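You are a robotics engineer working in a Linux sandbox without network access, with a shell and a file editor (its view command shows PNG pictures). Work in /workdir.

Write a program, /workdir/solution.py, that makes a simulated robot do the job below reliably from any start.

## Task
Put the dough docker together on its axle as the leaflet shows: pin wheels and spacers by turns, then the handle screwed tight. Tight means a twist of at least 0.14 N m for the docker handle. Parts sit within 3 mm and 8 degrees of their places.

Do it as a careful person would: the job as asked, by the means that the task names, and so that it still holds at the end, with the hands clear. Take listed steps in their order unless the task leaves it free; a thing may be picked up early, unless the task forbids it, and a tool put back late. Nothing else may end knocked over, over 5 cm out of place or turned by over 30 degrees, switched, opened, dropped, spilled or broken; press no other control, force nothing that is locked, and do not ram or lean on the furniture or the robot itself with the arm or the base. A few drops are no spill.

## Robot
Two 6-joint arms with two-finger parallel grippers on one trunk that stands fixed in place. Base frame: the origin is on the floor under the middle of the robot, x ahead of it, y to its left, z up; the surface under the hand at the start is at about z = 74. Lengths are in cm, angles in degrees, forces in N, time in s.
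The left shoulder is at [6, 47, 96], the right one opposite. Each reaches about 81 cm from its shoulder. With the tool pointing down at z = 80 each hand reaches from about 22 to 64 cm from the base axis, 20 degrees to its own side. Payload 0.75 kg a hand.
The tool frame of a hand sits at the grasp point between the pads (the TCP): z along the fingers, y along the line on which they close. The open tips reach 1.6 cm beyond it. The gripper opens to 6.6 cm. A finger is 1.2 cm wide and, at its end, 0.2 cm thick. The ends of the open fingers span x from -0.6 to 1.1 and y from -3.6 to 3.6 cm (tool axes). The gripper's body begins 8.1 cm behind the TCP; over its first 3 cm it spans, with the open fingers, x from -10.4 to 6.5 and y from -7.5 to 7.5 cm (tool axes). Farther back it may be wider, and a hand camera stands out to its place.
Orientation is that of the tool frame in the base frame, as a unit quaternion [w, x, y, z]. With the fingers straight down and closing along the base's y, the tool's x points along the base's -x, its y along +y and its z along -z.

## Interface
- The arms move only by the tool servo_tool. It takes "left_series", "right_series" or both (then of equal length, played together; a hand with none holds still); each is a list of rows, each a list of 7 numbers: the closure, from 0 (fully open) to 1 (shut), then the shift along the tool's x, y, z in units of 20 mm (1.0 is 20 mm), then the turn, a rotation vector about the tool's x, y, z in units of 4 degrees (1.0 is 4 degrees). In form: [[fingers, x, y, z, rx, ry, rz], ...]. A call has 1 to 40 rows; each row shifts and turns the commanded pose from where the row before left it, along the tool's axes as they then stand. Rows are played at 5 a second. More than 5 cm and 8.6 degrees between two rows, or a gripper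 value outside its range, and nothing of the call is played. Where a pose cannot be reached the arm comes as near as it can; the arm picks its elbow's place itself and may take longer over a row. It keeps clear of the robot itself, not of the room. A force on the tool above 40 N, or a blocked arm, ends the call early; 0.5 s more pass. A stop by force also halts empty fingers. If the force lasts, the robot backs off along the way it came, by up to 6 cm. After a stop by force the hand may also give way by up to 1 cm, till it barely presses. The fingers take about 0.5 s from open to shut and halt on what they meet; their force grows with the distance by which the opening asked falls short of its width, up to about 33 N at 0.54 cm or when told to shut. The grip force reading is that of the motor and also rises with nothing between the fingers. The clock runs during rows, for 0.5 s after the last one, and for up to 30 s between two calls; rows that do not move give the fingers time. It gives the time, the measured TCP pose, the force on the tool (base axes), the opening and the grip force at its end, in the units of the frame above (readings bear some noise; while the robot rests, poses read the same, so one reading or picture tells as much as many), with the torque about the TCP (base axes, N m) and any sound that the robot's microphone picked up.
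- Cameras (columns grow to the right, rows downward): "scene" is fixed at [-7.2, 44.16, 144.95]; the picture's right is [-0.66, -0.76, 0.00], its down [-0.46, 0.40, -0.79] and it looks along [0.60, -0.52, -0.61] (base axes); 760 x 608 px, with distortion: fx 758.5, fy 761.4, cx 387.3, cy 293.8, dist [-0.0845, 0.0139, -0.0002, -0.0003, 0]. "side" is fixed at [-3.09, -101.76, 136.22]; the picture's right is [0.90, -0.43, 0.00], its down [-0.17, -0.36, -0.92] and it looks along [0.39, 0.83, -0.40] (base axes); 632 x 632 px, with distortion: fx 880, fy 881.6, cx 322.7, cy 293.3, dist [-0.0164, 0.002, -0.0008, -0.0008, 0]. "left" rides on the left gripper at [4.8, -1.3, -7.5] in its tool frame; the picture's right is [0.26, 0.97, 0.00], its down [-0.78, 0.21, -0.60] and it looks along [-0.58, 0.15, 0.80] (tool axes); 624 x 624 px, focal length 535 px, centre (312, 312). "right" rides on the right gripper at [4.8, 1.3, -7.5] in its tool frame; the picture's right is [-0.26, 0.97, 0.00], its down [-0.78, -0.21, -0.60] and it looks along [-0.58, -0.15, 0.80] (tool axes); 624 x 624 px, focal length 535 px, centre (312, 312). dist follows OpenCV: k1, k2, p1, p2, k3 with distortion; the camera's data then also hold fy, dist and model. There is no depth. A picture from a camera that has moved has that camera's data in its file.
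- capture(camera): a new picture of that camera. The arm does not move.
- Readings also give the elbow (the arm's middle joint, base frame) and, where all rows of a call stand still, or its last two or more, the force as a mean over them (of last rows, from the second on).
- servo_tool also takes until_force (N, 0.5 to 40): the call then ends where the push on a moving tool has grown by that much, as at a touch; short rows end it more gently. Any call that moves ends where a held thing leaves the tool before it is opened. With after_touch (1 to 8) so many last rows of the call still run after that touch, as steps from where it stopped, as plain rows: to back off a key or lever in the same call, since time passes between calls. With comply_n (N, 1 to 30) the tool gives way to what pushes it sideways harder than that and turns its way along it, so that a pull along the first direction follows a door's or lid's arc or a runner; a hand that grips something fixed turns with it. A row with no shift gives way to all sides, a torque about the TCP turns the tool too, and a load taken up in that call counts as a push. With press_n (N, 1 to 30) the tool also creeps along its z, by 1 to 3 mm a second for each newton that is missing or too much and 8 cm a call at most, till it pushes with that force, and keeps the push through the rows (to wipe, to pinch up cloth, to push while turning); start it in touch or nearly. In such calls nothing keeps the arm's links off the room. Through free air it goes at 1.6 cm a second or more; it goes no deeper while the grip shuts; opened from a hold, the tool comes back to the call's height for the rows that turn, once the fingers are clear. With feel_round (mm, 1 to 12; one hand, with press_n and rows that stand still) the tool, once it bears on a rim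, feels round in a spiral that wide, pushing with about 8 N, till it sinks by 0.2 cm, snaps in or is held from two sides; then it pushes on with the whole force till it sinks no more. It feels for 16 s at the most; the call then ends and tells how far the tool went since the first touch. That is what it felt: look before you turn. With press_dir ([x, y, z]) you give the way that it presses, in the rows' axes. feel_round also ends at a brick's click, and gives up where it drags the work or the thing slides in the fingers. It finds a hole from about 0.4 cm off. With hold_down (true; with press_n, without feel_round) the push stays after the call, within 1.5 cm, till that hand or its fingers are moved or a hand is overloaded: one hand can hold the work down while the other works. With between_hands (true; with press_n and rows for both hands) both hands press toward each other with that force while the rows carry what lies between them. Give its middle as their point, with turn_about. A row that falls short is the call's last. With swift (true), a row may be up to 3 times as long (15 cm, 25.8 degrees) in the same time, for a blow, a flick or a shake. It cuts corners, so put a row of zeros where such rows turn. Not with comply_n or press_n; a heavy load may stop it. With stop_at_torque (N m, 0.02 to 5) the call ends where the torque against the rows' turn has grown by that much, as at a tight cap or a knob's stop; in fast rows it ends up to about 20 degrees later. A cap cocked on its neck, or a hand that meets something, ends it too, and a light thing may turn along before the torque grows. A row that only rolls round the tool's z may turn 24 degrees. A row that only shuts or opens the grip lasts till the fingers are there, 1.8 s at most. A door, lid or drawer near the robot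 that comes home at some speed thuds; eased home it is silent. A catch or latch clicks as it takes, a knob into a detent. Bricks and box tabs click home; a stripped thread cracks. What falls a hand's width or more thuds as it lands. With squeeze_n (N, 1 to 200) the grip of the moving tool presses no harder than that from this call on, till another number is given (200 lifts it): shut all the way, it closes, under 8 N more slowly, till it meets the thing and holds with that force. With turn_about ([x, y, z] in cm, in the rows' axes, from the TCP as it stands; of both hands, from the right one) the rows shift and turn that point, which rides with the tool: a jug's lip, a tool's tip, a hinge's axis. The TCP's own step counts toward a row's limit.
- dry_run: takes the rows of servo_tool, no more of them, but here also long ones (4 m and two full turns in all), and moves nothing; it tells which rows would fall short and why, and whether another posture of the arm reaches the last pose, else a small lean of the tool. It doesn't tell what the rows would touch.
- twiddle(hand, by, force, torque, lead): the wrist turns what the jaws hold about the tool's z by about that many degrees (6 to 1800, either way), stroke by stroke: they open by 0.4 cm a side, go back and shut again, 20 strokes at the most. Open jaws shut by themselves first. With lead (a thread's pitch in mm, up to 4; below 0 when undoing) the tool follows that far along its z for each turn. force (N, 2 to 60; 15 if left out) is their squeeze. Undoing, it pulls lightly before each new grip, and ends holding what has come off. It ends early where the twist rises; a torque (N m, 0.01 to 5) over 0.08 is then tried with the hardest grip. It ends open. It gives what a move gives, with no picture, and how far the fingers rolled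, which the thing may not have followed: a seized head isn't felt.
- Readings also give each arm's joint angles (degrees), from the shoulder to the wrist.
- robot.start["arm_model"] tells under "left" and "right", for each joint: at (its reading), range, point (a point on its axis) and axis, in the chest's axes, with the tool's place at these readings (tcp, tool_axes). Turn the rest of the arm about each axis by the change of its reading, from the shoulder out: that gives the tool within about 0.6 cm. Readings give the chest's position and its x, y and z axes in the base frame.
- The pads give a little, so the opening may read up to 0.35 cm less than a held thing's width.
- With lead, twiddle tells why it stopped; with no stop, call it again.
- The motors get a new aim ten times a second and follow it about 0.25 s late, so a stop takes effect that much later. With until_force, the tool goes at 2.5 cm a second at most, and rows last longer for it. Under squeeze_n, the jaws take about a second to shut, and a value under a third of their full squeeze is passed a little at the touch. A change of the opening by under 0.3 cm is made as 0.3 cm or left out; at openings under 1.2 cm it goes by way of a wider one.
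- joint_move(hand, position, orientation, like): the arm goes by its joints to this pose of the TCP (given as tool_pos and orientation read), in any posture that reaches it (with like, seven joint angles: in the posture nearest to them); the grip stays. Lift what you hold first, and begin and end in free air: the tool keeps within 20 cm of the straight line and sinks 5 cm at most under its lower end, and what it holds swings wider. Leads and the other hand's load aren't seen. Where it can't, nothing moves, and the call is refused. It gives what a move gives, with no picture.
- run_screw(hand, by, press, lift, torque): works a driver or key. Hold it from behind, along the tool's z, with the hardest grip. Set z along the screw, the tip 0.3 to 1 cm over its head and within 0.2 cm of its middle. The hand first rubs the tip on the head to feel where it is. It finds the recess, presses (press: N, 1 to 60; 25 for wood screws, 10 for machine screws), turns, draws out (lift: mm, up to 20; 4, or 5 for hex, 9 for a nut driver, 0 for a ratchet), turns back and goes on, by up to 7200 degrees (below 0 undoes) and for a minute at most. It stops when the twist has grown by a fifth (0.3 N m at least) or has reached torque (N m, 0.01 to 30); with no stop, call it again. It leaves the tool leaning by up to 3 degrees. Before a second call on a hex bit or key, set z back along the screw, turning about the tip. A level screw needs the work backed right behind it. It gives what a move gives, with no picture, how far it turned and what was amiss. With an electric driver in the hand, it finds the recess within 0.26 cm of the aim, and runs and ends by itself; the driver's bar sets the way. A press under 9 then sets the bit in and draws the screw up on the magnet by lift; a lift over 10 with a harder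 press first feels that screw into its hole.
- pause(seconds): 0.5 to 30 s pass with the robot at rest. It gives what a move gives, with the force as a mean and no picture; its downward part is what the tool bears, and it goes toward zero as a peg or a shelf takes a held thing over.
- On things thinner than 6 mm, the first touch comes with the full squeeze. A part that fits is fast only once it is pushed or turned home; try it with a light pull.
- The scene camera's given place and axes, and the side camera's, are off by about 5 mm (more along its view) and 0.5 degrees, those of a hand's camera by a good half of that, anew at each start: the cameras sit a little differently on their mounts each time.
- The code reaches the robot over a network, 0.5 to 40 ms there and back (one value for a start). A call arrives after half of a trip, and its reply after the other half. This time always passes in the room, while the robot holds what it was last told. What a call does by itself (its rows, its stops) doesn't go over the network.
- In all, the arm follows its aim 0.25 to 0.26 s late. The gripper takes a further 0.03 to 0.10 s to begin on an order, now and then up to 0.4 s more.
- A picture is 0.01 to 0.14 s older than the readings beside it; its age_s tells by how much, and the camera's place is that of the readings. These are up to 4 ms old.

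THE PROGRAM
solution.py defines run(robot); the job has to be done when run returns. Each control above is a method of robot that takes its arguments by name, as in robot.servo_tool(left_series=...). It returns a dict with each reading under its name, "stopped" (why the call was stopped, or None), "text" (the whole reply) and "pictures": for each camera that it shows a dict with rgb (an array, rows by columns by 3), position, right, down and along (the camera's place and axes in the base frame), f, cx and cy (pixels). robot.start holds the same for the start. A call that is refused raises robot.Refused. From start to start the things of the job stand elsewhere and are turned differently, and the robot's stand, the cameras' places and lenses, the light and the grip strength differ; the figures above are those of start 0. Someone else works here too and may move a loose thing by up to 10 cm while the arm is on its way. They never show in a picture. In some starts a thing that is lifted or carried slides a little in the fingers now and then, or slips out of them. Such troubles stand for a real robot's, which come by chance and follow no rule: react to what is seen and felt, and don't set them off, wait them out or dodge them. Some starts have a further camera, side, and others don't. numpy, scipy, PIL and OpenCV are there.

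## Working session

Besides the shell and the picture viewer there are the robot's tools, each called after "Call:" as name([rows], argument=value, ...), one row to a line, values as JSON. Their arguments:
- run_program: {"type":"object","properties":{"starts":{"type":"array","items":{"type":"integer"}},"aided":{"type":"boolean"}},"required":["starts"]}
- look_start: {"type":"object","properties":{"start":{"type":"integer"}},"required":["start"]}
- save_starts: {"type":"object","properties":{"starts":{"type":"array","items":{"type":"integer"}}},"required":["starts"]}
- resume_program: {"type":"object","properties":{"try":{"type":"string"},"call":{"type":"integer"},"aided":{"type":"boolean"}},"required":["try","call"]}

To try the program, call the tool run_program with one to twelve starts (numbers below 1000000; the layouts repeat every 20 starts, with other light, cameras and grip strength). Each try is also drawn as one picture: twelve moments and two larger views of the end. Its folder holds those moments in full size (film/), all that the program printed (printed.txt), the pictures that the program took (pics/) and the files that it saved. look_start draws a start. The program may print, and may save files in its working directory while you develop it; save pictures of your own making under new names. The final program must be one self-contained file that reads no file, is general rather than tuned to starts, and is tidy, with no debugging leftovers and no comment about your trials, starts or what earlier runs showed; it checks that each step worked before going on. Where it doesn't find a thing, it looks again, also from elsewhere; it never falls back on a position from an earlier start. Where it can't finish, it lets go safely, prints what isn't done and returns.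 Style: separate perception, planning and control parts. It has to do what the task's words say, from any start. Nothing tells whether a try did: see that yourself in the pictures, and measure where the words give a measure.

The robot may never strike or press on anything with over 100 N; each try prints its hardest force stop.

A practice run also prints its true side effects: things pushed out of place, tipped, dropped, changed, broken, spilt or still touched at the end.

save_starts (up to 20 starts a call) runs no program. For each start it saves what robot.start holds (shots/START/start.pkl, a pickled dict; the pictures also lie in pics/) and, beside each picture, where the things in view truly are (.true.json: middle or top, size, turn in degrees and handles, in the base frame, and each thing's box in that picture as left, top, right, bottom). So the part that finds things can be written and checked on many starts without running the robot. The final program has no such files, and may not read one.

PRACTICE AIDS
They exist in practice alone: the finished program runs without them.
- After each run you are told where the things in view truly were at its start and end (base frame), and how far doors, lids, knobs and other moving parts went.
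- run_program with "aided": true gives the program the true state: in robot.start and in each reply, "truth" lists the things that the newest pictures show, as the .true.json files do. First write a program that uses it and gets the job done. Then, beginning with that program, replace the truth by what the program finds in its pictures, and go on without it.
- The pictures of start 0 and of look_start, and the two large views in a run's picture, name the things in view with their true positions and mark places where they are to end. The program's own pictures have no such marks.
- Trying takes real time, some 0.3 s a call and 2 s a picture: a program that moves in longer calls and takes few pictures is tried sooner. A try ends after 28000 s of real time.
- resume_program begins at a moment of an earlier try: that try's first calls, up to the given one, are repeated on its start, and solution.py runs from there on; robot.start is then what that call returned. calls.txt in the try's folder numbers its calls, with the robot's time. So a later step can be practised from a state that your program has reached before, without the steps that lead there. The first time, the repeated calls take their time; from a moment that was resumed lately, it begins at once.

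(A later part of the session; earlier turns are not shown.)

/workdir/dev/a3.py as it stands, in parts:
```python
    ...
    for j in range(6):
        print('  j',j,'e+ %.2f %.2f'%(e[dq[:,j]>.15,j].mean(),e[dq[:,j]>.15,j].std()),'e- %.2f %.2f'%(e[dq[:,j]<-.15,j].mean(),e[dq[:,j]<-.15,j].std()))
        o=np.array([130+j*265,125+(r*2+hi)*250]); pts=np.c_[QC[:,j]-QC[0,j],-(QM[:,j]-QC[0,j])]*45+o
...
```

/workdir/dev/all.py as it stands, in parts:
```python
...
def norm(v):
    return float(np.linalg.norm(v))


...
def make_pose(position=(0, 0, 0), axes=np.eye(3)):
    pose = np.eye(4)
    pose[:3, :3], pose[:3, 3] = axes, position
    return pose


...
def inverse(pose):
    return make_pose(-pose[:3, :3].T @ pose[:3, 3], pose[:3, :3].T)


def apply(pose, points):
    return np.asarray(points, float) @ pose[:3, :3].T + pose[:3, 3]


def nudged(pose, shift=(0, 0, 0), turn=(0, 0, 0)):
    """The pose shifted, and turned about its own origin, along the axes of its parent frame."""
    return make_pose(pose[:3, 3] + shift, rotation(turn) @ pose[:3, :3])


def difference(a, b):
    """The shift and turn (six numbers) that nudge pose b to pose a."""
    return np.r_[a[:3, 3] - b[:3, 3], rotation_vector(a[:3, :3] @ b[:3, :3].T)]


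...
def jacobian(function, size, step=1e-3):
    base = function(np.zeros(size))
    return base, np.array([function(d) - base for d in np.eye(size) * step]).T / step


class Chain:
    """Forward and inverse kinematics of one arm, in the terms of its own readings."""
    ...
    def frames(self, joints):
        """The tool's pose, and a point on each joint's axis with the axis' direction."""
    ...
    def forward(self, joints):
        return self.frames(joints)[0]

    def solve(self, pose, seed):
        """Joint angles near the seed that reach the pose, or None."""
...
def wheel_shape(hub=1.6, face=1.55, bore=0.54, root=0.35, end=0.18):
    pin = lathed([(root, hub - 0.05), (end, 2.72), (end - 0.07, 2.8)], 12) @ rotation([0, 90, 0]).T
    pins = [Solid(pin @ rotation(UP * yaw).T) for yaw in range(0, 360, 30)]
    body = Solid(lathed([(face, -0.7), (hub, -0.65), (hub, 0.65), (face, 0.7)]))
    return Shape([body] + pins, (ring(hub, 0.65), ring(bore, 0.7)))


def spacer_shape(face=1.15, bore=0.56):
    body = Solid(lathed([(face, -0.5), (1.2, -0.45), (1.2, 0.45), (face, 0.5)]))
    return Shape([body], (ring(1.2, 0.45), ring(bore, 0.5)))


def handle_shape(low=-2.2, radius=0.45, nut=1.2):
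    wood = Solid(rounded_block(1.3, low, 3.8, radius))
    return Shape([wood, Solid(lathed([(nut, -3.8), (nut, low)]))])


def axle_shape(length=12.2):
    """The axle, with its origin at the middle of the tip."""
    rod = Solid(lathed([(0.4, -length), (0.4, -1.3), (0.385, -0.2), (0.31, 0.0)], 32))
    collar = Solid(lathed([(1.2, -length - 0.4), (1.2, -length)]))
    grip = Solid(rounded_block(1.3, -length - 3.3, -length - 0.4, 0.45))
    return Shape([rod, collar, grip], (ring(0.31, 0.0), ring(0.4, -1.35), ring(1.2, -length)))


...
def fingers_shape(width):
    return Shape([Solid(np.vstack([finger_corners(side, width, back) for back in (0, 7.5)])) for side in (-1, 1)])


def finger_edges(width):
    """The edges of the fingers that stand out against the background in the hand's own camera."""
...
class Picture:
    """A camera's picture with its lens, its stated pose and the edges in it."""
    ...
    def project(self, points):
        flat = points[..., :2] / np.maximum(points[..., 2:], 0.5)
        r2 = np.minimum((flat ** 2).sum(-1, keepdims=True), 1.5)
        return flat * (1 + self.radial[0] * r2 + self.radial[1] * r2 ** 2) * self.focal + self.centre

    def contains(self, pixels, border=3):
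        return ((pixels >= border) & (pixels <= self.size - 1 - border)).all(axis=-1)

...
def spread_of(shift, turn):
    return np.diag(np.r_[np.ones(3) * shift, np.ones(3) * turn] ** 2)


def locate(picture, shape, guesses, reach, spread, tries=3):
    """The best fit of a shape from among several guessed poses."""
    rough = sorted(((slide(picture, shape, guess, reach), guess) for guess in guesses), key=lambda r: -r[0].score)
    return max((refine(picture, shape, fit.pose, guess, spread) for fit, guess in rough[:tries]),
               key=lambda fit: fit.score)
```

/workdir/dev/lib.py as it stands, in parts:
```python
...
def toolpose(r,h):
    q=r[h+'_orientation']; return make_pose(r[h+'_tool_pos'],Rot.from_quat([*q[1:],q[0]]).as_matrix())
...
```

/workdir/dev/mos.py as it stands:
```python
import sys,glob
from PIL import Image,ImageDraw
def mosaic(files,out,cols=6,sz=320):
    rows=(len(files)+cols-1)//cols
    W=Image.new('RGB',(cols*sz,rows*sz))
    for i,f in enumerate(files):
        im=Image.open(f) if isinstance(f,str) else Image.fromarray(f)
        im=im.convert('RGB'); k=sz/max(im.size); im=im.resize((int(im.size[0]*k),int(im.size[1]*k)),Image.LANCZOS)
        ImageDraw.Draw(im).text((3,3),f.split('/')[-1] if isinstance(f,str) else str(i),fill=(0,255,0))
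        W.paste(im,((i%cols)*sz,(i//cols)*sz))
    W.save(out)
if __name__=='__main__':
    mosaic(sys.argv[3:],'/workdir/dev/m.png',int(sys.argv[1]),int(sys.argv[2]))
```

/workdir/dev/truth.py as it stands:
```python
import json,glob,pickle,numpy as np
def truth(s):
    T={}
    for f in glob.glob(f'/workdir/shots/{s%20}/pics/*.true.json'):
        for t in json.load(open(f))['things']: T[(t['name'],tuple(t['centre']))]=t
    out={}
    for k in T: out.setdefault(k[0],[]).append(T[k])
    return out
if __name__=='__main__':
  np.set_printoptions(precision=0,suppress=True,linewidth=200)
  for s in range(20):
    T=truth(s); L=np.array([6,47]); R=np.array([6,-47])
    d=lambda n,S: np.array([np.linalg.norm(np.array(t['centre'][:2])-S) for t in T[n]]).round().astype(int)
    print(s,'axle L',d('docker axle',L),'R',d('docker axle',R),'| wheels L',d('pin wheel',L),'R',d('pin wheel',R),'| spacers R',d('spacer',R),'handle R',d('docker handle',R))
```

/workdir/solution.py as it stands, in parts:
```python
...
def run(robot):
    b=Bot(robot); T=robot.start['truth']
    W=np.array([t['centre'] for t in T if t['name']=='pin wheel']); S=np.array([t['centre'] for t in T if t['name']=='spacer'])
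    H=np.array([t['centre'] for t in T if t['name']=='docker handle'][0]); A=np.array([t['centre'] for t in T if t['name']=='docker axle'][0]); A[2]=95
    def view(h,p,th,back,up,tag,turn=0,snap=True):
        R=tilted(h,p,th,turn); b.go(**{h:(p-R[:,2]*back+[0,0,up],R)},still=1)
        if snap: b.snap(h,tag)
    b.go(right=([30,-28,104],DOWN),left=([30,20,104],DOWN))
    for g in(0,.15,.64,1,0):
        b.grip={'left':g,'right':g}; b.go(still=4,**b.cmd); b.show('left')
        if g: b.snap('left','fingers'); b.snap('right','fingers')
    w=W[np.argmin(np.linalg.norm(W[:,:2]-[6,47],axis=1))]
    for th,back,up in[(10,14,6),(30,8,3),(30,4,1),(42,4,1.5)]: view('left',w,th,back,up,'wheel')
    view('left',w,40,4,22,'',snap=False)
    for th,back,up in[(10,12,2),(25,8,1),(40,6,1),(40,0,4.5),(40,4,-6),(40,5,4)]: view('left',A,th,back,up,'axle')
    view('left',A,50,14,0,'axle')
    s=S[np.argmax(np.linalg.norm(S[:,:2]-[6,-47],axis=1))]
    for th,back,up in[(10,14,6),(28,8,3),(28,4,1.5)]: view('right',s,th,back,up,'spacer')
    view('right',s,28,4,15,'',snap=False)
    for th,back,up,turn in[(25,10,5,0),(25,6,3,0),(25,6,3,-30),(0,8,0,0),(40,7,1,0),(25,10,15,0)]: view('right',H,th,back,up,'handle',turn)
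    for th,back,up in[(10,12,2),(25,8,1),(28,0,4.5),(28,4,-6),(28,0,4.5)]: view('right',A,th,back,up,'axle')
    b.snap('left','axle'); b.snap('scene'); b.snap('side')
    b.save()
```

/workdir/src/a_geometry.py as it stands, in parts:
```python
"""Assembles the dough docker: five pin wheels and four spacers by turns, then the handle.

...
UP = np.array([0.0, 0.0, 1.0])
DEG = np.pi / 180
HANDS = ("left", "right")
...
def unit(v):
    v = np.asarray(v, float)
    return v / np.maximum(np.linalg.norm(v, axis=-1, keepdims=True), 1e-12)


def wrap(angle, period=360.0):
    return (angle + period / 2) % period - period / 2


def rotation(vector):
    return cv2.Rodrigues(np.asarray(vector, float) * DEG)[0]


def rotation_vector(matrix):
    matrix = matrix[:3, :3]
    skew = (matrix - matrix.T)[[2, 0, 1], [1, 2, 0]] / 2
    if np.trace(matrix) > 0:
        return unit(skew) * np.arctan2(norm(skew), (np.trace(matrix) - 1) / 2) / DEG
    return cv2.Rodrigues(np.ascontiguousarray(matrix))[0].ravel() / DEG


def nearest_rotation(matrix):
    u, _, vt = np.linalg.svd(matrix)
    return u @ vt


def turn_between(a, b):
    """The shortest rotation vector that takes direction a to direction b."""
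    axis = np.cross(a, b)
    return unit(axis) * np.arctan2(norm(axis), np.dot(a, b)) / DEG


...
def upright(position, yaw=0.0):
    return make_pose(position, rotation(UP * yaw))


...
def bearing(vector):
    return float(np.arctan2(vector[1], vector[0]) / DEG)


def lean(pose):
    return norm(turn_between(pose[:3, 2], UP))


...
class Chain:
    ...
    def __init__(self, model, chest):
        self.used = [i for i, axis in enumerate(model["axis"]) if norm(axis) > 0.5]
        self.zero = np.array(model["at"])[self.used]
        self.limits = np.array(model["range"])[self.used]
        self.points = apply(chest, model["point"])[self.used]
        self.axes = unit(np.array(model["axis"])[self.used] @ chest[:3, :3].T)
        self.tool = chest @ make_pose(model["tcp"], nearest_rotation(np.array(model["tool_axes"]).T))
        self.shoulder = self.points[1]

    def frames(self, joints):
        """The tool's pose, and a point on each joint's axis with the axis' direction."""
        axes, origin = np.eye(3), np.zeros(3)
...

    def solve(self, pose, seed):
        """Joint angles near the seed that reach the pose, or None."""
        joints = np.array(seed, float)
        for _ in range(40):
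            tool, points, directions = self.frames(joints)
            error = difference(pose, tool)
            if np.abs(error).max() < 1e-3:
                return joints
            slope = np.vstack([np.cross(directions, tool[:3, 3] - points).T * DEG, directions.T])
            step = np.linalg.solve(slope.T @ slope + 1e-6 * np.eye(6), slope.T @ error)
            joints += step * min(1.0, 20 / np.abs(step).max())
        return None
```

View /workdir/dev/m.png

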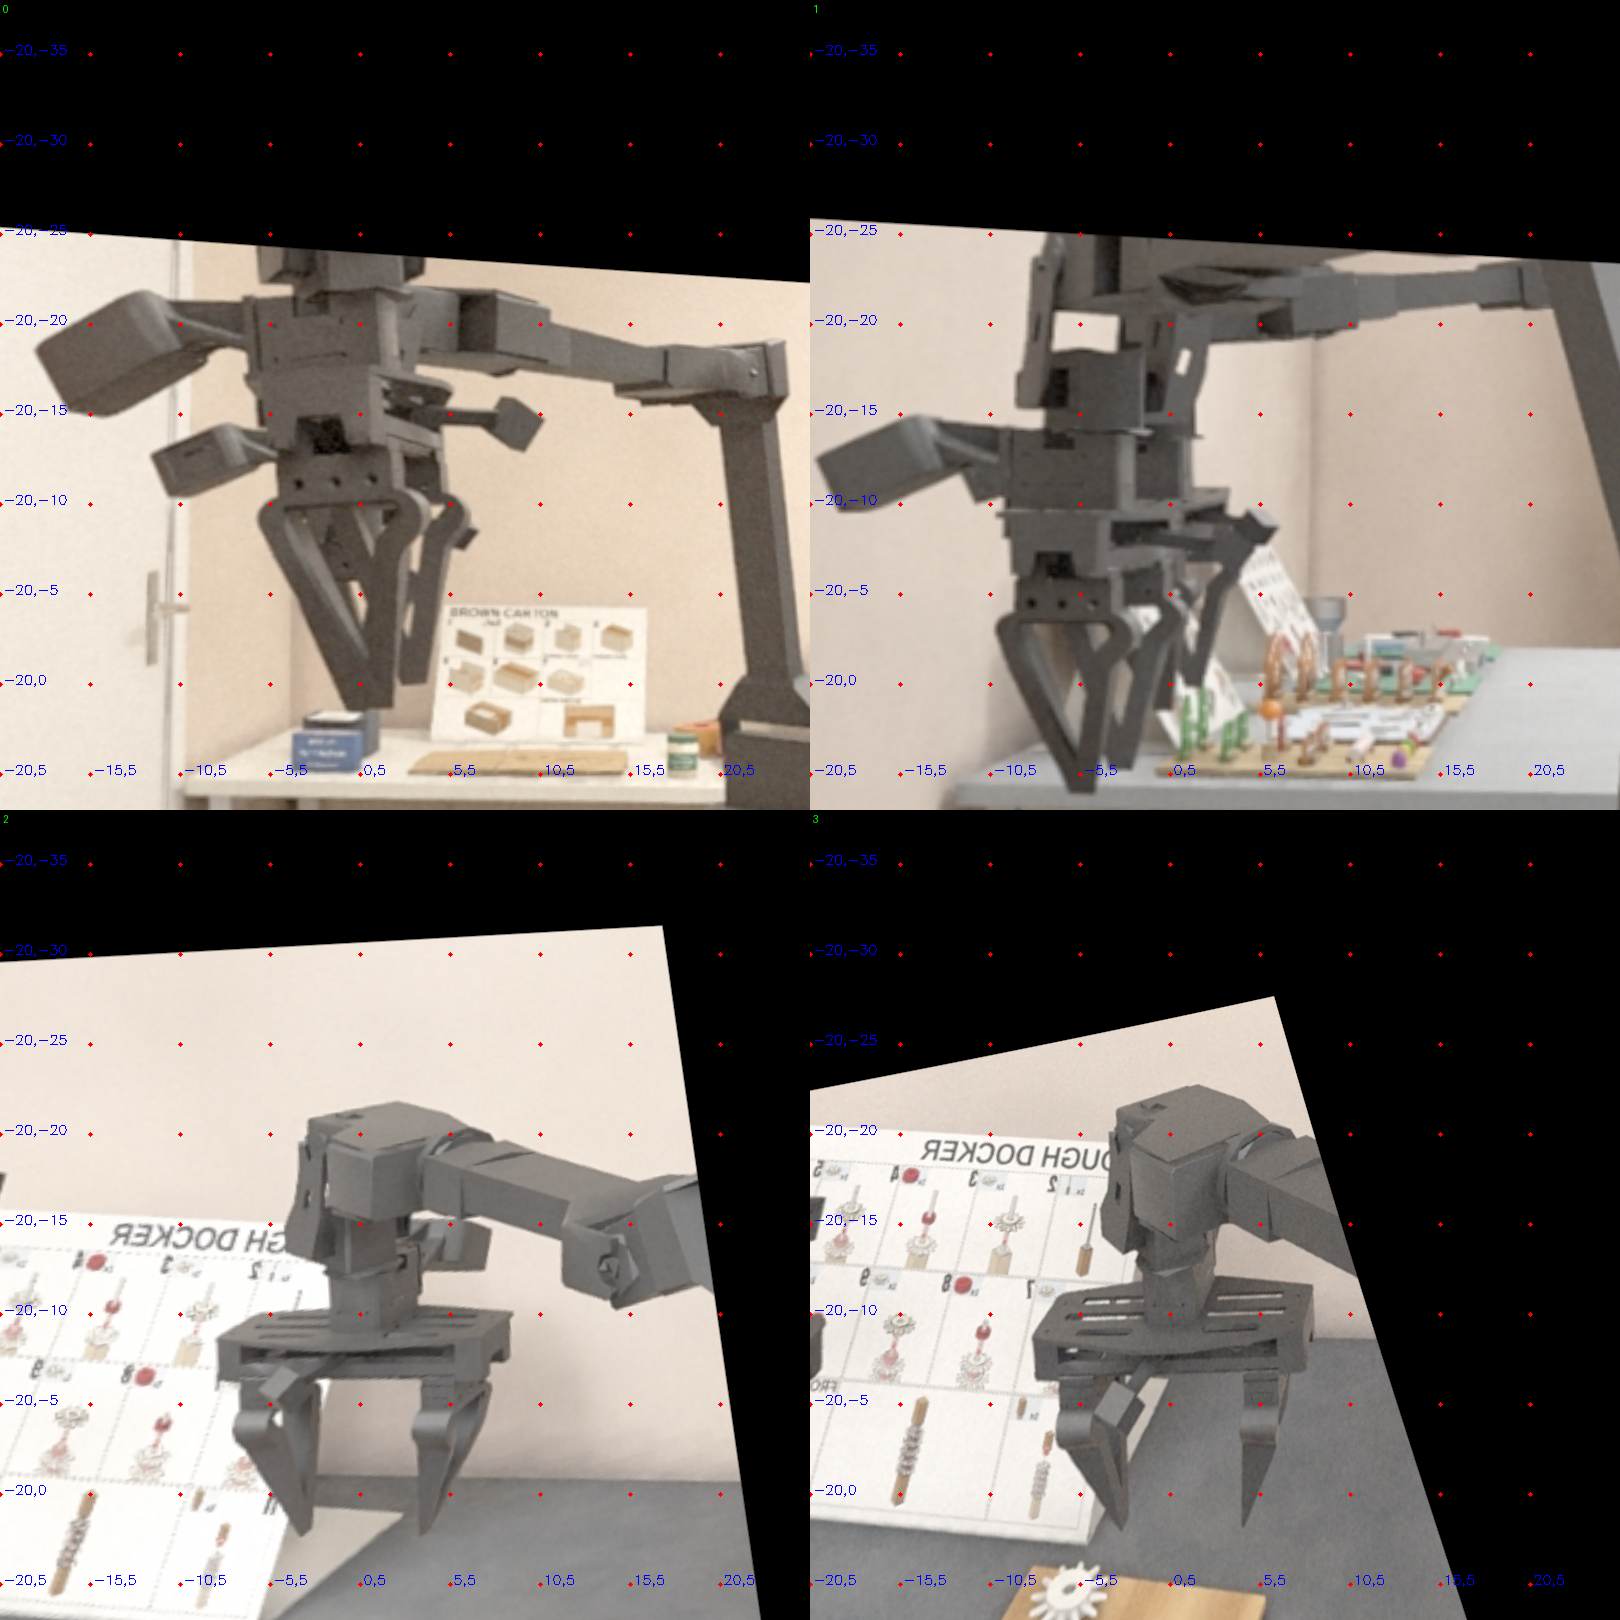

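```bash
cd /workdir
cat > src/d_belief.py <<'E'
# ======================================================================================
# Perception: what is believed about the hands, the cameras and the things
# ======================================================================================


class Belief:
    """One Gaussian over the corrections to all poses, so that each sighting also calibrates the arm."""

    def __init__(self):
        self.mean, self.cov = np.zeros(0), np.zeros((0, 0))

    def allot(self, count):
        self.mean, self.cov = np.pad(self.mean, (0, count)), np.pad(self.cov, (0, count))
        return np.arange(len(self.mean) - count, len(self.mean))

    def forget(self, slots, spread, keep=0.0):
        self.mean[slots] *= keep
        self.cov[slots] *= keep
        self.cov[:, slots] *= keep
        self.cov[slots, slots] += (1 - keep ** 2) * np.square(spread)

    def relation(self, frame, seen_from, values):
        """One frame's pose within another, and its slope with respect to the corrections."""
        slots = np.union1d(frame.depends_on(), seen_from.depends_on())
        scatter = np.eye(len(values))[slots]

        def relative(change):
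            return inverse(seen_from.pose_at(values + change @ scatter)) @ frame.pose_at(values + change @ scatter)
        pose = relative(np.zeros(len(slots)))
        return pose, jacobian(lambda change: difference(relative(change), pose), len(slots))[1] @ scatter

    def expect(self, frame, camera):
        pose, slope = self.relation(frame, camera, self.mean)
        return pose, slope @ self.cov @ slope.T

    def absorb(self, frame, camera, fit, doubt, gate=np.inf):
        """Takes in a fit whose own error has the covariance doubt, unless it is more surprising than the gate."""
        values, noise = self.mean, 2 * np.eye(6) + fit.root @ doubt @ fit.root.T
        for _ in range(2):
            pose, slope = self.relation(frame, camera, values)
            slope = fit.root @ slope
            miss = fit.root @ difference(pose, fit.pose) + fit.rest + slope @ (self.mean - values)
            weights = np.linalg.inv(slope @ self.cov @ slope.T + noise)
            gain = self.cov @ slope.T @ weights
            values = self.mean - gain @ miss
        self.surprise = miss @ weights @ miss
        if miss @ weights @ miss > gate:
            return False
        shrink = np.eye(len(values)) - gain @ slope
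        self.mean, self.cov = values, shrink @ self.cov @ shrink.T + gain @ noise @ gain.T
        return True


class Frame:
    """A rough pose, in the room or on a hand, with a correction that the belief keeps."""

    def __init__(self, belief, pose, spread, parent=None):
        self.belief, self.slots = belief, belief.allot(6)
        self.put(pose, spread, parent)

    def put(self, pose, spread, parent=None):
        self.rough, self.parent = pose, parent
        self.belief.forget(self.slots, spread)

    def depends_on(self):
        return np.r_[self.slots, self.parent.depends_on()] if self.parent else self.slots

    def local_at(self, values):
        return nudged(self.rough, *values[self.slots].reshape(2, 3))

    def pose_at(self, values):
        return self.parent.pose_at(values) @ self.local_at(values) if self.parent else self.local_at(values)

    @property
    def local(self):
        return self.local_at(self.belief.mean)

    @property
    def pose(self):
        return self.pose_at(self.belief.mean)

    @property
    def place(self):
        return self.pose[:3, 3]


class Hand:
    """Where a tool truly is: its joints and its base are off by a fixed part and one that varies with posture."""
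    FIXED = (0.7, 0.7, 0.7, 2.0, 2.0, 2.0, 0.3, 0.3, 0.3)
    VARYING = (0.1, 0.1, 0.1, 0.35, 0.35, 0.35)

    def __init__(self, belief, chain, joints):
        self.belief, self.chain, self.joints, self.pictured_at = belief, chain, joints, joints
        self.fixed, self.varying = belief.allot(9), belief.allot(6)
        belief.forget(self.fixed, self.FIXED)
        belief.forget(self.varying, self.VARYING)

    def catch_up(self):
        """Lets the varying errors fade by the way that the joints have come since the last picture."""
        way = norm(self.joints - self.pictured_at)
        self.belief.forget(self.varying, self.VARYING, np.exp(-way / 600 - (way / 70) ** 2))
        self.pictured_at = self.joints

    def depends_on(self):
        return np.r_[self.fixed, self.varying]

    def errors(self, values):
        return values[self.fixed[:6]] + values[self.varying], values[self.fixed[6:]]

    def pose_at(self, values):
        offsets, shift = self.errors(values)
        return nudged(self.chain.forward(self.joints + offsets), shift)

    @property
    def pose(self):
        return self.pose_at(self.belief.mean)

    def posture(self, joints):
        """The tool's true pose and the joints' places at these joint readings."""
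        offsets, shift = self.errors(self.belief.mean)
        tool, points, _ = self.chain.frames(joints + offsets)
        return nudged(tool, shift), points + shift

    def joints_for(self, pose, seed=None):
        """The joint readings at which the tool truly has this pose, or None."""
        offsets, shift = self.errors(self.belief.mean)
        joints = self.chain.solve(nudged(pose, -shift), (self.joints if seed is None else seed) + offsets)
        return None if joints is None else joints - offsets


E
python3 - <<'E'
import sys; sys.path.insert(0,'/workdir/dev')
from lib import *
L=pickle.load(open('/workdir/runs/003_start1/log.pkl','rb'))
ch=Chain(L['start']['arm_model']['left'],make_pose([0,0,96]))
for i,e in enumerate(L['log']):
    if e['cam']=='left':
        q=np.array(e['last']['left_joint angles'])[ch.used]; T=toolpose(e['last'],'left'); p=e['reply']['pictures']['left']
        print(i,q,difference(ch.forward(q),T),p['position']-apply(T,[4.8,-1.3,-7.5]),e['last']['left_force'])
print(L['log'][2]['last']['text'])
E
```

```text
0 [66.8 17.  71.  -0.1 92.4 66.7] [ 0.01 -0.02  0.06 -0.06 -0.1  -0.06] [-0.04 -0.05 -0.06] [-2.3, 4.1, -1.4]
2 [ 49.3  50.2  17.2  17.3 125.1  58.1] [ 0.    0.01  0.01 -0.02 -0.07  0.05] [-0.03 -0.08 -0.15] [2.9, -2.8, 0.9]
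4 [63.  21.1 78.2 -0.9 82.  62.6] [-0.02 -0.03 -0.02 -0.05  0.1  -0.15] [ 0.01 -0.04 -0.06] [0.0, -1.2, -1.0]
6 [60.4 12.5 90.4 -0.9 77.  35.8] [-0.03 -0.04  0.03 -0.09 -0.07  0.06] [-0.02 -0.03 -0.08] [1.7, -4.3, 0.2]
8 [65.5 30.4 61.6 -1.  87.9 90.6] [ 0.04  0.02  0.02 -0.02  0.1   0.03] [ 0.02 -0.05 -0.06] [-1.6, 4.1, -1.4]
10 [63.7 21.3 77.7 -0.8 81.3 63.8] [-0.03 -0.    0.01 -0.07 -0.05  0.02] [-0.03 -0.06 -0.1 ] [2.5, -4.2, 0.9]
12 [56.9 29.4 74.5 -0.6 75.9 57.2] [-0.02 -0.01 -0.01 -0.08  0.04 -0.03] [-0.03 -0.04 -0.08] [-2.8, 3.2, 0.3]
14 [62.8 21.8 77.  -0.7 81.3 62.8] [ 0.02  0.    0.06 -0.06 -0.05  0.05] [ 0.01 -0.07 -0.05] [2.0, -3.9, -1.1]
16 [ 48.9  42.   46.4  10.5 101.1  50.2] [-0.01 -0.   -0.04  0.1   0.04  0.05] [-0.02 -0.07 -0.07] [-4.5, 4.9, -1.2]
18 [ 59.5  53.   14.   -0.9 112.1  58.9] [ 0.04 -0.01 -0.05 -0.01  0.04  0.13] [-0.01 -0.08 -0.05] [-0.2, -0.2, 0.5]
19 [ 59.6  53.8  13.3  -0.9 112.4  58.9] [-0.05 -0.05 -0.03 -0.01  0.13 -0.08] [ 0.01 -0.06 -0.09] [-1.2, 1.1, 0.1]
20 [ 59.3  54.4  12.6  -0.9 112.8  58.7] [ 0.02  0.04  0.   -0.09  0.05  0.14] [ 0.01 -0.02 -0.05] [-0.9, 0.5, 1.0]
21 [ 59.1  55.   11.7  -0.9 112.8  58.4] [-0.02 -0.01  0.   -0.    0.01 -0.08] [-0.   -0.03 -0.07] [-0.1, -0.5, -0.7]
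22 [ 60.9  44.7  34.   -0.9 101.9  60.3] [-0.05 -0.   -0.04  0.03  0.05 -0.03] [-0.02 -0.02 -0.05] [4.7, -7.0, 1.1]
23 [60.9 43.2 46.1 -0.9 91.1 60.4] [-0.   -0.05  0.02 -0.13 -0.06 -0.1 ] [ 0.   -0.05 -0.07] [2.6, -5.2, 0.9]
24 [ 60.9  47.2  22.2  -1.  109.4  60.4] [-0.    0.01 -0.02  0.1   0.03 -0.  ] [-0.01 -0.06 -0.07] [0.1, 1.1, 0.2]
time: 4.2
left_tool_pos: [34.89, 5.95, 103.32]
left_orientation: [-0.17, -0.003, 0.985, 0.009]
left_force: [2.9, -2.8, 0.9]
left_ft_torque: [0.05, -0.03, 0.02]
left_width: 6.6
left_grasp_force: 0.0
left_joint angles: [49.3, 50.2, 0.0, 17.2, 17.3, 125.1, 58.1]
left_elbow: [23.5, 26.6, 110.62]
left hand out of reach, approached as far as the arm can: row 4 (row 4: joint 5 at its end (1 is at the shoulder); short by 0.6 cm and 1.0 degrees)
right_tool_pos: [35.08, -29.81, 103.92]
right_orientation: [-0.174, -0.001, 0.985, 0.005]
right_force: [-3.2, -1.0, -1.8]
right_ft_torque: [0.0, -0.01, -0.08]
right_width: 6.6
right_grasp_force: 0.0
right_joint angles: [25.3, 7.5, 0.0, 86.9, 9.2, 103.5, 26.0]
right_elbow: [14.9, -42.8, 125.01]
left joints allow a turn about the tool's z of: [230.0, -110.0]
right joints allow a turn about the tool's z of: [150.0, -200.0]
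chest position: [-0.02, 0.01, 96.0]
chest axes: [[1.0, 0.0, 0.0], [0.0, 1.0, 0.0], [0.0, 0.0, 1.0]]
```

```bash
cd /workdir && python3 - <<'E'
s=open('src/a_geometry.py').read()
s=s.replace('''    def solve(self, pose, seed):
        """Joint angles near the seed that reach the pose, or None."""
        joints = np.array(seed, float)
        for _ in range(40):
            tool, points, directions = self.frames(joints)
            error = difference(pose, tool)
            if np.abs(error).max() < 1e-3:
                return joints
            slope = np.vstack([np.cross(directions, tool[:3, 3] - points).T * DEG, directions.T])
''','''    def slope(self, joints):
        """The tool's pose, and the shift and turn that a degree of each joint gives it."""
        tool, points, directions = self.frames(joints)
        return tool, np.vstack([np.cross(directions, tool[:3, 3] - points).T * DEG, directions.T])

    def solve(self, pose, seed):
        """Joint angles near the seed that reach the pose, or None."""
        if norm(apply(pose, self.wrist) - self.shoulder) > self.stretch:
            return None
        joints = np.array(seed, float)
        for _ in range(30):
            tool, slope = self.slope(joints)
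            error = difference(pose, tool)
            if np.abs(error).max() < 1e-3:
                return joints
''')
s=s.replace('''        self.shoulder = self.points[1]
''','''        self.shoulder = self.points[1]
        self.wrist = apply(inverse(self.tool), self.points[4])
        self.stretch = norm(self.points[2] - self.shoulder) + norm(self.points[4] - self.points[2])
''')
s=s.replace('''def turn_between(a, b):''','''def quaternion_axes(quaternion):
    w, *axis = quaternion
    return rotation(unit(axis) * 2 * np.arctan2(norm(axis), w) / DEG)


def turn_between(a, b):''')
open('src/a_geometry.py','w').write(s)
E
cat > src/g_control.py <<'E'
# ======================================================================================
# Control
# ======================================================================================


class Trouble(Exception):
    """A step did not work out."""


class Arm:
    """Moves one arm along joint paths and makes up for the play that friction gives its soft joints."""
    PLAY = np.array([0.45, 1.0, 0.85, 0.2, 0.2, 0.2])
    GREATEST_LAG = 3.0
    OPENING = 6.6

    def __init__(self, robot, name, belief):
        start = robot.start
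        self.robot, self.name = robot, name
        self.chain = Chain(start["arm_model"][name],
                           make_pose(start["chest position"], nearest_rotation(np.array(start["chest axes"]).T)))
        self.hand = Hand(belief, self.chain, self.chain.zero)
        self.read(start)
        self.aim = self.joints.copy()   # the joint angles of the commanded pose
        self.slack = np.zeros(6)        # where each joint's command stands within its play
        self.closure = 0.0

    @property
    def joints(self):
        return self.hand.joints

    def read(self, reply):
        """Takes in a reply; the coarse joint readings are sharpened with the reading of the tool's pose."""
        def reading(key):
            return np.array(reply[f"{self.name}_{key}"], float)
        joints = reading("joint angles")[self.chain.used]
        tool, slope = self.chain.slope(joints)
        miss = difference(make_pose(reading("tool_pos"), quaternion_axes(reading("orientation"))), tool)
        self.hand.joints = joints + slope.T @ np.linalg.solve(slope @ slope.T + spread_of(0.5, 2.0), miss)
        self.width, self.force, self.torque = float(reading("width")), reading("force"), reading("ft_torque")
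        self.stopped = reply.get("stopped")
        self.reply = reply

    def call(self, control, **arguments):
        try:
            self.read(getattr(self.robot, control)(**arguments))
        except self.robot.Refused as refusal:
            raise Trouble(f"the robot refused a move ({refusal})") from refusal
        if self.stopped or np.abs(self.aim - self.joints).max() > self.GREATEST_LAG:
            self.aim, self.slack = self.joints.copy(), np.zeros(6)

    def play(self, steps, rest=0, **options):
        """Adds the joint steps to the command, one in each row, and then rests for some rows."""
        rows, before = [], self.chain.forward(self.aim)
        for step in list(steps) + [np.zeros(6)] * rest:
            self.aim = self.aim + step
            pose = self.chain.forward(self.aim)
            change, before = inverse(before) @ pose, pose
            rows.append([self.closure, *(change[:3, 3] / 2).tolist(), *(rotation_vector(change) / 4).tolist()])
        self.call("servo_tool", **{f"{self.name}_series": rows}, **options)

    def with_play(self, step, share=1.0):
        """The step lengthened by the play that each joint has to take up before it moves that way."""
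        taken = (np.sign(step) * self.PLAY / 2 - self.slack) * (np.abs(step) > 0.02)
        self.slack = self.slack + taken
        return step + share * taken

    def follow(self, path, pace=3.0, rest=0, **options):
        """Goes through the joint postures at so many cm a row; tells whether it came through unstopped."""
        steps = []
        for start, end in itertools.pairwise([self.joints, *path]):
            poses = [self.chain.forward(joints) for joints in np.linspace(start, end, 5)]
            parts = [difference(b, a) for a, b in itertools.pairwise(poses)]
            count = int(4 * max(max(norm(part[:3]) / pace, norm(part[3:]) / 7) for part in parts)) + 1
            steps += [(end - start) / count] * count
        for first in range(0, len(steps), 36):
            self.play([self.with_play(step) for step in steps[first:first + 36]], rest, **options)
            if self.stopped:
                return False
        return True

    def settle(self, goal, point=(0, 0, 0), within=0.05, **options):
        """Creeps up on a posture till a point of the tool is in its place; gives the distance that is left."""
        wanted = apply(self.chain.forward(goal), point)
        share, last, push = np.ones(6), np.zeros(6), np.zeros(6)
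        for turn in range(10):
            tool, points, directions = self.chain.frames(self.joints)
            miss, step = wanted - apply(tool, point), goal - self.joints
            step[3:] *= np.abs(step[3:]) > 0.6 + 0.1 * turn
            if (norm(miss) < within and not step[3:].any()) or (turn and self.stopped):
                break
            slope = np.cross(directions, apply(tool, point) - points).T * DEG
            step[:3] = np.linalg.solve(slope[:, :3], miss - slope[:, 3:] @ step[3:])
            step[:3] *= np.abs(step[:3]) * np.linalg.norm(slope[:, :3], axis=0) > within / 3
            share[step * last < 0] *= 0.8
            last = np.where(step, step, last)
            before = self.joints
            self.play([self.with_play(step, share) + push * np.sign(step)], rest=1, **options)
            push = 0.06 * (np.abs(self.joints - before) < 0.4 * np.abs(step))
        return norm(wanted - apply(self.chain.forward(self.joints), point))

    def open(self, width=OPENING):
        self.closure = float(np.clip(1 - width / self.OPENING, 0, 1))
        self.play([], rest=3)

    def shut(self, squeeze):
        self.closure = 1.0
        self.play([], rest=6, squeeze_n=squeeze)


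E
cat > dev/x_common.py <<'E'
import pickle,time
np.set_printoptions(precision=2,suppress=True,linewidth=220)
def nominal(h):
    s=-1 if h=='left' else 1
    return make_pose([4.8,1.3*s,-7.5],nearest_rotation(np.array([[-.256*s,-.7753,-.5774],[.9667,-.205*s,-.153*s],[0,-.5974,.802]])))
SH={'wheel':wheel_shape(),'spacer':spacer_shape(),'handle':handle_shape(),'axle':axle_shape()}
NM={'pin wheel':'wheel','spacer':'spacer','docker handle':'handle','docker axle':'axle'}
LOG=dict(calls=[],pics=[])
_call=Arm.call
def call(self,control,**a):
    aim=self.aim.copy(); _call(self,control,**a)
    LOG['calls'].append(dict(h=self.name,aim=aim,q=self.joints.copy(),a=a,r={k:v for k,v in self.reply.items() if k!='pictures'}))
    extra=[l for l in self.reply['text'].split('\n') if not l.startswith(('time:','left_','right_','chest','left joints','right joints'))]
    if extra: print('   !!',len(LOG['calls'])+len(LOG['pics']),extra)
Arm.call=call
def tool_axes(az,th): return rotation(UP*az)@rotation([0,-th,0])@np.diag([-1.,1,-1])
class X:
    def __init__(s,robot):
        s.r=robot; s.b=Belief(); s.arm={h:Arm(robot,h,s.b) for h in HANDS}; s.cam={}; s.things=[]
        for h in HANDS:
            N=inverse(nominal(h))
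            M=inverse(locate(Picture(robot.start['pictures'][h]),finger_edges(s.arm[h].width),[nudged(N,[0,0,dz]) for dz in np.arange(-.9,.91,.1)],50,spread_of(.3,.3)).pose)
            s.cam[h]=Frame(s.b,M,[.04]*3+[.2]*3,s.arm[h].hand)
        for t in robot.start['truth']:
            if t['name'] in NM:
                k=NM[t['name']]; f=Frame(s.b,upright([*t['centre'][:2],95 if k=='axle' else t['centre'][2]],t['yaw']),[.5,.5,.04,.3,.3,3]); f.kind=k; f.true=f.rough; s.things.append(f)
        s.axle=s.of('axle')[0]; LOG['start']=robot.start
    def of(s,k): return [t for t in s.things if t.kind==k]
    def az(s,h,p): return bearing(p-s.arm[h].chain.shoulder)
    def ik(s,h,pose):
        a=s.arm[h]; q=a.hand.joints_for(pose,np.array([a.chain.zero[0]+a.chain.axes[0,2]*wrap(s.az(h,pose[:3,3])-s.az(h,a.chain.points[4])),30,60,0,60,0]))
        assert q is not None,pose
        return q
    def go(s,h,*poses): s.arm[h].follow([s.ik(h,p) for p in poses],rest=2)
    def line(s,h,pose,pace=1.,**o):
        a=s.arm[h]; P=a.hand.pose; d=difference(pose,P); n=int(max(norm(d[:3])/pace,norm(d[3:])/6.5)*1.05)+1
        return a.follow([s.ik(h,nudged(P,d[:3]*k/n,d[3:]*k/n)) for k in range(1,n+1)],pace,rest=1,**o)
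    def settle(s,h,pose,**o):
        n=len(LOG['calls']); e=s.arm[h].settle(s.ik(h,pose),**o); print('   settle',len(LOG['calls'])-n,'%.2f'%e)
    def show(s,h,tag,goal=None):
        a=s.arm[h]; print(len(LOG['calls'])+len(LOG['pics']),tag,a.hand.pose[:3,3],'' if goal is None else difference(a.hand.pose,goal),'F',a.force,'T',a.torque,'w',a.width,a.reply[h+'_grasp_force'])
    def look(s,h,*things):
        a=s.arm[h]; a.hand.catch_up(); r=s.r.capture(camera=h); pic=Picture(r['pictures'][h]); cam=s.cam[h]
        pic.screens=[(fingers_shape(a.width),inverse(cam.local))]; e=dict(h=h,pic=r['pictures'][h],truth=r.get('truth'),q=a.joints,w=a.width,mount=cam.local,fits=[]); LOG['pics'].append(e)
        for t in things:
            G,cov=s.b.expect(t,cam); sd=np.sqrt(np.diag(cov))
            if not pic.contains(pic.project(G[:3,3]),-20): print('   out',t.kind); continue
            fit=locate(pic,SH[t.kind],[nudged(G,G[:3,3]*k*(sd[2]+.1)/G[2,3])@upright([0,0,0],y) for k in(-2,-1,0,1,2) for y in(-3,0,3)],min(70,12+3*sd[:2].max()*535/G[2,3]),cov*2+spread_of(.2,1))
            if fit.score>.55:
                s.b.absorb(t,cam,fit,spread_of(.02,.3)+np.outer(*[np.r_[G[:3,3]*(.015 if t.kind=='axle' else .005),0,0,0]]*2)); e['fits'].append((t.kind,fit.pose))
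                if t.parent is a.hand: pic.screens.append((SH[t.kind],fit.pose))
            else: e['fits'].append((t.kind,G))
            print('  ',len(LOG['calls'])+len(LOG['pics']),'see',t.kind,'%.2f %.2f'%(fit.score,fit.share),difference(fit.pose,G),'sur %.0f'%getattr(s.b,'surprise',0),t.place,'lean %.1f'%lean(t.pose),'yaw %.1f'%bearing(t.pose[:,0]))
        s.truth=r.get('truth',[])
    def true(s,t):
        c=[e for e in s.truth if NM.get(e['name'])==t.kind]
        if c: e=min(c,key=lambda e:norm(e['centre']-t.place)); print('   TRUE',t.kind,e['centre'],e['yaw'],e['tilt'])
def run(robot):
    try: main(X(robot))
    finally: pickle.dump(LOG,open('log.pkl','wb'))
def ring_part(x,h,w,th,phase,squeeze,depth,seat,off=(0,0,0)):
    a=x.arm[h]; A=x.axle
    def grasp():
        az=x.az(h,w.place)
        if w.kind=='wheel': az+=wrap(bearing(w.pose[:,0])+phase-az,30)
        return make_pose(w.place,tool_axes(az,th))@make_pose([-.255,0,depth-1.6])
    back=lambda P,d:P@make_pose([0,0,-d])
    x.go(h,nudged(back(grasp(),6),UP*18),back(grasp(),12)); x.look(h,w)
    x.go(h,back(grasp(),4.5)); x.look(h,w)
    x.line(h,grasp()); x.show(h,'at',grasp()); x.settle(h,grasp(),within=.08); a.shut(squeeze); x.show(h,'shut',grasp())
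    hold=lambda:w.put(inverse(a.hand.pose)@w.pose,[.2]*3+[4]*3,a.hand)
    hold(); x.look(h,w); x.line(h,nudged(a.hand.pose,UP*3)); hold(); x.look(h,w); x.true(w)
    def over(z):
        az=x.az(h,A.place)-bearing(np.cross(a.hand.pose[:3,1],UP)); ax=A.pose[:3,2]
        R=rotation(UP*az)@w.pose[:3,:3]; R=rotation(turn_between(R[:,2],ax))@R
        return make_pose(A.place+ax*z+off,R)@inverse(w.local)
    half=.7 if w.kind=='wheel' else .5
    x.go(h,nudged(a.hand.pose,UP*20),back(over(3),4)); hold(); x.look(h,w,A)
    x.go(h,over(half+2)); hold(); x.look(h,w,A)
    x.line(h,over(half+.3)); x.settle(h,over(half+.3)); x.show(h,'hover',over(half+.3))
    x.line(h,over(-half),.3,until_force=10); x.show(h,'in',over(-half)); hold(); x.look(h,w,A); x.true(w)
    x.line(h,over(seat-95),1.,until_force=12); x.show(h,'down',over(seat-95)); hold(); x.look(h,w,A); x.true(w)
    a.open(); w.put(nudged(w.pose,-UP*.3),[.1,.1,.4,2,2,3]); x.line(h,back(a.hand.pose,5)); x.look(h,w,A); x.true(w); x.true(A)
    x.go(h,nudged(back(a.hand.pose,3),UP*10))
PARK={'left':make_pose([34,47,104],tool_axes(0,20)),'right':make_pose([34,-47,104],tool_axes(0,20))}
E
cat > dev/x1.py <<'E'
def main(x):
    W=sorted(x.of('wheel'),key=lambda t:norm(t.place-x.arm['left'].chain.shoulder)); S=sorted(x.of('spacer'),key=lambda t:-norm(t.place-x.arm['right'].chain.shoulder))
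    x.go('right',PARK['right'])
    ring_part(x,'left',W[0],32,15,12,1.1,84.2); x.go('left',PARK['left'])
    ring_part(x,'right',S[0],22,0,12,.7,86.8); x.go('right',PARK['right'])
    ring_part(x,'left',W[1],32,0,12,.8,86.5)
E
cat > dev/mk.sh <<'E'
cd /workdir; cat src/[abcdg]_*.py dev/x_common.py dev/$1.py > solution.py; python3 -m py_compile solution.py
E
sh dev/mk.sh x1
```

```text
(no output)
```

Call:
run_program(starts=[3], aided=true)

```text
start 3: the program ran to its end; ended at 157 s after 108 calls; force stops 0; side effects: none; picture: runs/006_start3/film.png
truly, at the start (base frame, cm): pin wheel middle [28.7, 16.7, 76.7], turned -111.0 degrees; spacer middle [33.5, -21.0, 76.5], turned -12.0 degrees; pin wheel middle [36.9, 13.5, 76.7], turned -100.0 degrees; spacer middle [31.9, -28.9, 76.5], turned -12.0 degrees; pin wheel middle [45.1, 10.3, 76.7], turned -89.0 degrees; spacer middle [40.9, -22.5, 76.5], turned -12.0 degrees; pin wheel middle [36.2, 23.7, 76.7], turned -78.0 degrees; spacer middle [39.2, -30.4, 76.5], turned -12.0 degrees; pin wheel middle [44.4, 20.5, 76.7], turned -67.0 degrees; docker handle middle [48.4, -28.2, 79.8], turned -102.0 degrees; docker axle middle [40.5, -5.5, 84.9], turned -90.0 degrees; peg board middle [38.6, 17.8, 75.4], turned -111.0 degrees; peg board middle [40.5, -26.6, 75.4], turned -102.0 degrees; docker leaflet middle [71.5, -1.4, 87.3], turned -75.0 degrees
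truly, at the end (base frame, cm): pin wheel middle [40.4, -5.5, 83.1], turned -102.0 degrees; spacer middle [33.5, -21.0, 76.5], turned -12.0 degrees; pin wheel middle [36.9, 13.6, 76.7], turned -100.0 degrees; spacer middle [31.9, -28.9, 76.5], turned -12.0 degrees; pin wheel middle [45.1, 10.4, 76.7], turned -89.0 degrees; spacer middle [40.5, -5.4, 84.3], turned 4.0 degrees; pin wheel middle [40.4, -5.4, 85.5], turned -89.0 degrees; spacer middle [39.2, -30.4, 76.5], turned -12.0 degrees; pin wheel middle [44.4, 20.5, 76.7], turned -67.0 degrees; docker handle middle [48.4, -28.2, 79.8], turned -102.0 degrees; docker axle middle [40.5, -5.4, 84.9], turned -90.0 degrees; peg board middle [38.6, 17.8, 75.4], turned -111.0 degrees; peg board middle [40.5, -26.6, 75.4], turned -102.0 degrees; docker leaflet middle [71.5, -1.4, 87.3], turned -75.0 degrees
] sur 18 [40.59 -5.45 84.64] lean 0.5 yaw -1.5
   75 see axle 0.47 0.94 [ 0.05  0.26  0.28 -1.16  0.01  0.28] sur 18 [40.74 -5.4  95.  ] lean 0.2 yaw -89.6
   TRUE spacer [40.5, -5.4, 84.3] 4.0 0
   TRUE axle [40.5, -5.5, 84.9] -90.0 0
   79 see wheel 0.84 1.00 [ 0.23  0.03 -0.03 -0.37  0.08 -0.04] sur 0 [36.23 23.89 76.7 ] lean 0.1 yaw -77.9
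   81 see wheel 0.85 1.00 [ 0.01  0.06 -0.04 -0.04  0.01 -0.16] sur 0 [36.23 23.92 76.71] lean 0.1 yaw -78.0
82 at [36.12 23.96 77.43] [ 0.03 -0.11 -0.09  0.29  0.27 -0.02] F [-2.   0.1  1.5] T [ 0.01 -0.01  0.04] w 6.55 0.1
   settle 5 0.07
88 shut [36.09 24.12 77.45] [ 0.    0.05 -0.07  0.15  0.18  0.19] F [-1.6 -0.1  0.9] T [ 0.02 -0.02 -0.01] w 5.53 10.7
   89 see wheel 0.78 0.99 [ 0.02  0.05 -0.02  0.01  0.08  0.  ] sur 0 [36.26 23.94 76.76] lean 0.0 yaw -77.9
   91 see wheel 0.72 0.99 [-0.   -0.    0.01 -0.02 -0.08 -0.05] sur 0 [36.21 24.07 79.78] lean 0.4 yaw -78.2
   TRUE wheel [36.2, 23.9, 79.7] -79.0 0
   93 see wheel 0.73 0.99 [ 0.   -0.   -0.    0.05 -0.08  0.06] sur 0 [ 39.79  -3.25 100.64] lean 1.5 yaw -85.1
   93 see axle 0.86 0.26 [ 0.02 -0.03 -0.1   0.53 -2.9   1.01] sur 0 [40.74 -5.4  95.  ] lean 0.2 yaw -89.7
   95 see wheel 0.78 0.99 [ 0.    0.   -0.   -0.03  0.07  0.01] sur 0 [41.01 -5.42 97.74] lean 0.4 yaw -86.2
   95 see axle 0.85 0.28 [ 0.01  0.01  0.01  0.68 -2.49  1.03] sur 0 [40.74 -5.4  95.  ] lean 0.2 yaw -89.7
   settle 4 0.02
100 hover [40.63 -5.2  96.71] [ 0.01 -0.    0.01  0.32  0.45 -0.31] F [-3.7  4.3 -1. ] T [-0.02 -0.02  0.04] w 5.53 11.1
101 in [40.66 -5.08 94.71] [ 0.04  0.12 -0.29  0.31 -0.13  0.01] F [-0.4  2.1  0. ] T [-0.09 -0.04 -0.02] w 5.53 10.4
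   102 see wheel 0.75 0.99 [-0.   -0.    0.   -0.01 -0.08 -0.02] sur 0 [40.78 -5.28 94.02] lean 0.3 yaw -86.7
   102 see axle 0.80 0.22 [ 0.04 -0.02  0.4  -0.17 -0.03  0.35] sur 4 [40.75 -5.4  95.  ] lean 0.1 yaw -89.9
   TRUE wheel [40.6, -5.4, 94.0] -87.0 1
103 down [40.68 -5.43 87.72] [ 0.06 -0.24  0.53 -0.51  0.09  0.13] F [ 0.3 -1.4  2.5] T [0.04 0.03 0.03] w 5.53 11.2
   104 see wheel 0.75 0.99 [-0.   -0.    0.    0.01  0.    0.01] sur 0 [40.8  -5.64 87.03] lean 0.4 yaw -86.6
   out axle
   TRUE wheel [40.7, -5.8, 86.9] -87.0 1
   107 see wheel 0.74 1.00 [ 0.19 -1.03  0.06 -0.05 -1.81  1.03] sur 10 [40.74 -5.47 85.64] lean 0.6 yaw -88.6
   107 see axle 0.48 0.81 [-0.04  0.07 -0.08 -0.92  3.32 -1.28] sur 10 [40.81 -5.47 95.01] lean 0.1 yaw -89.9
   TRUE wheel [40.4, -5.4, 85.5] -89.0 0
   TRUE axle [40.5, -5.4, 84.9] -90.0 0
```

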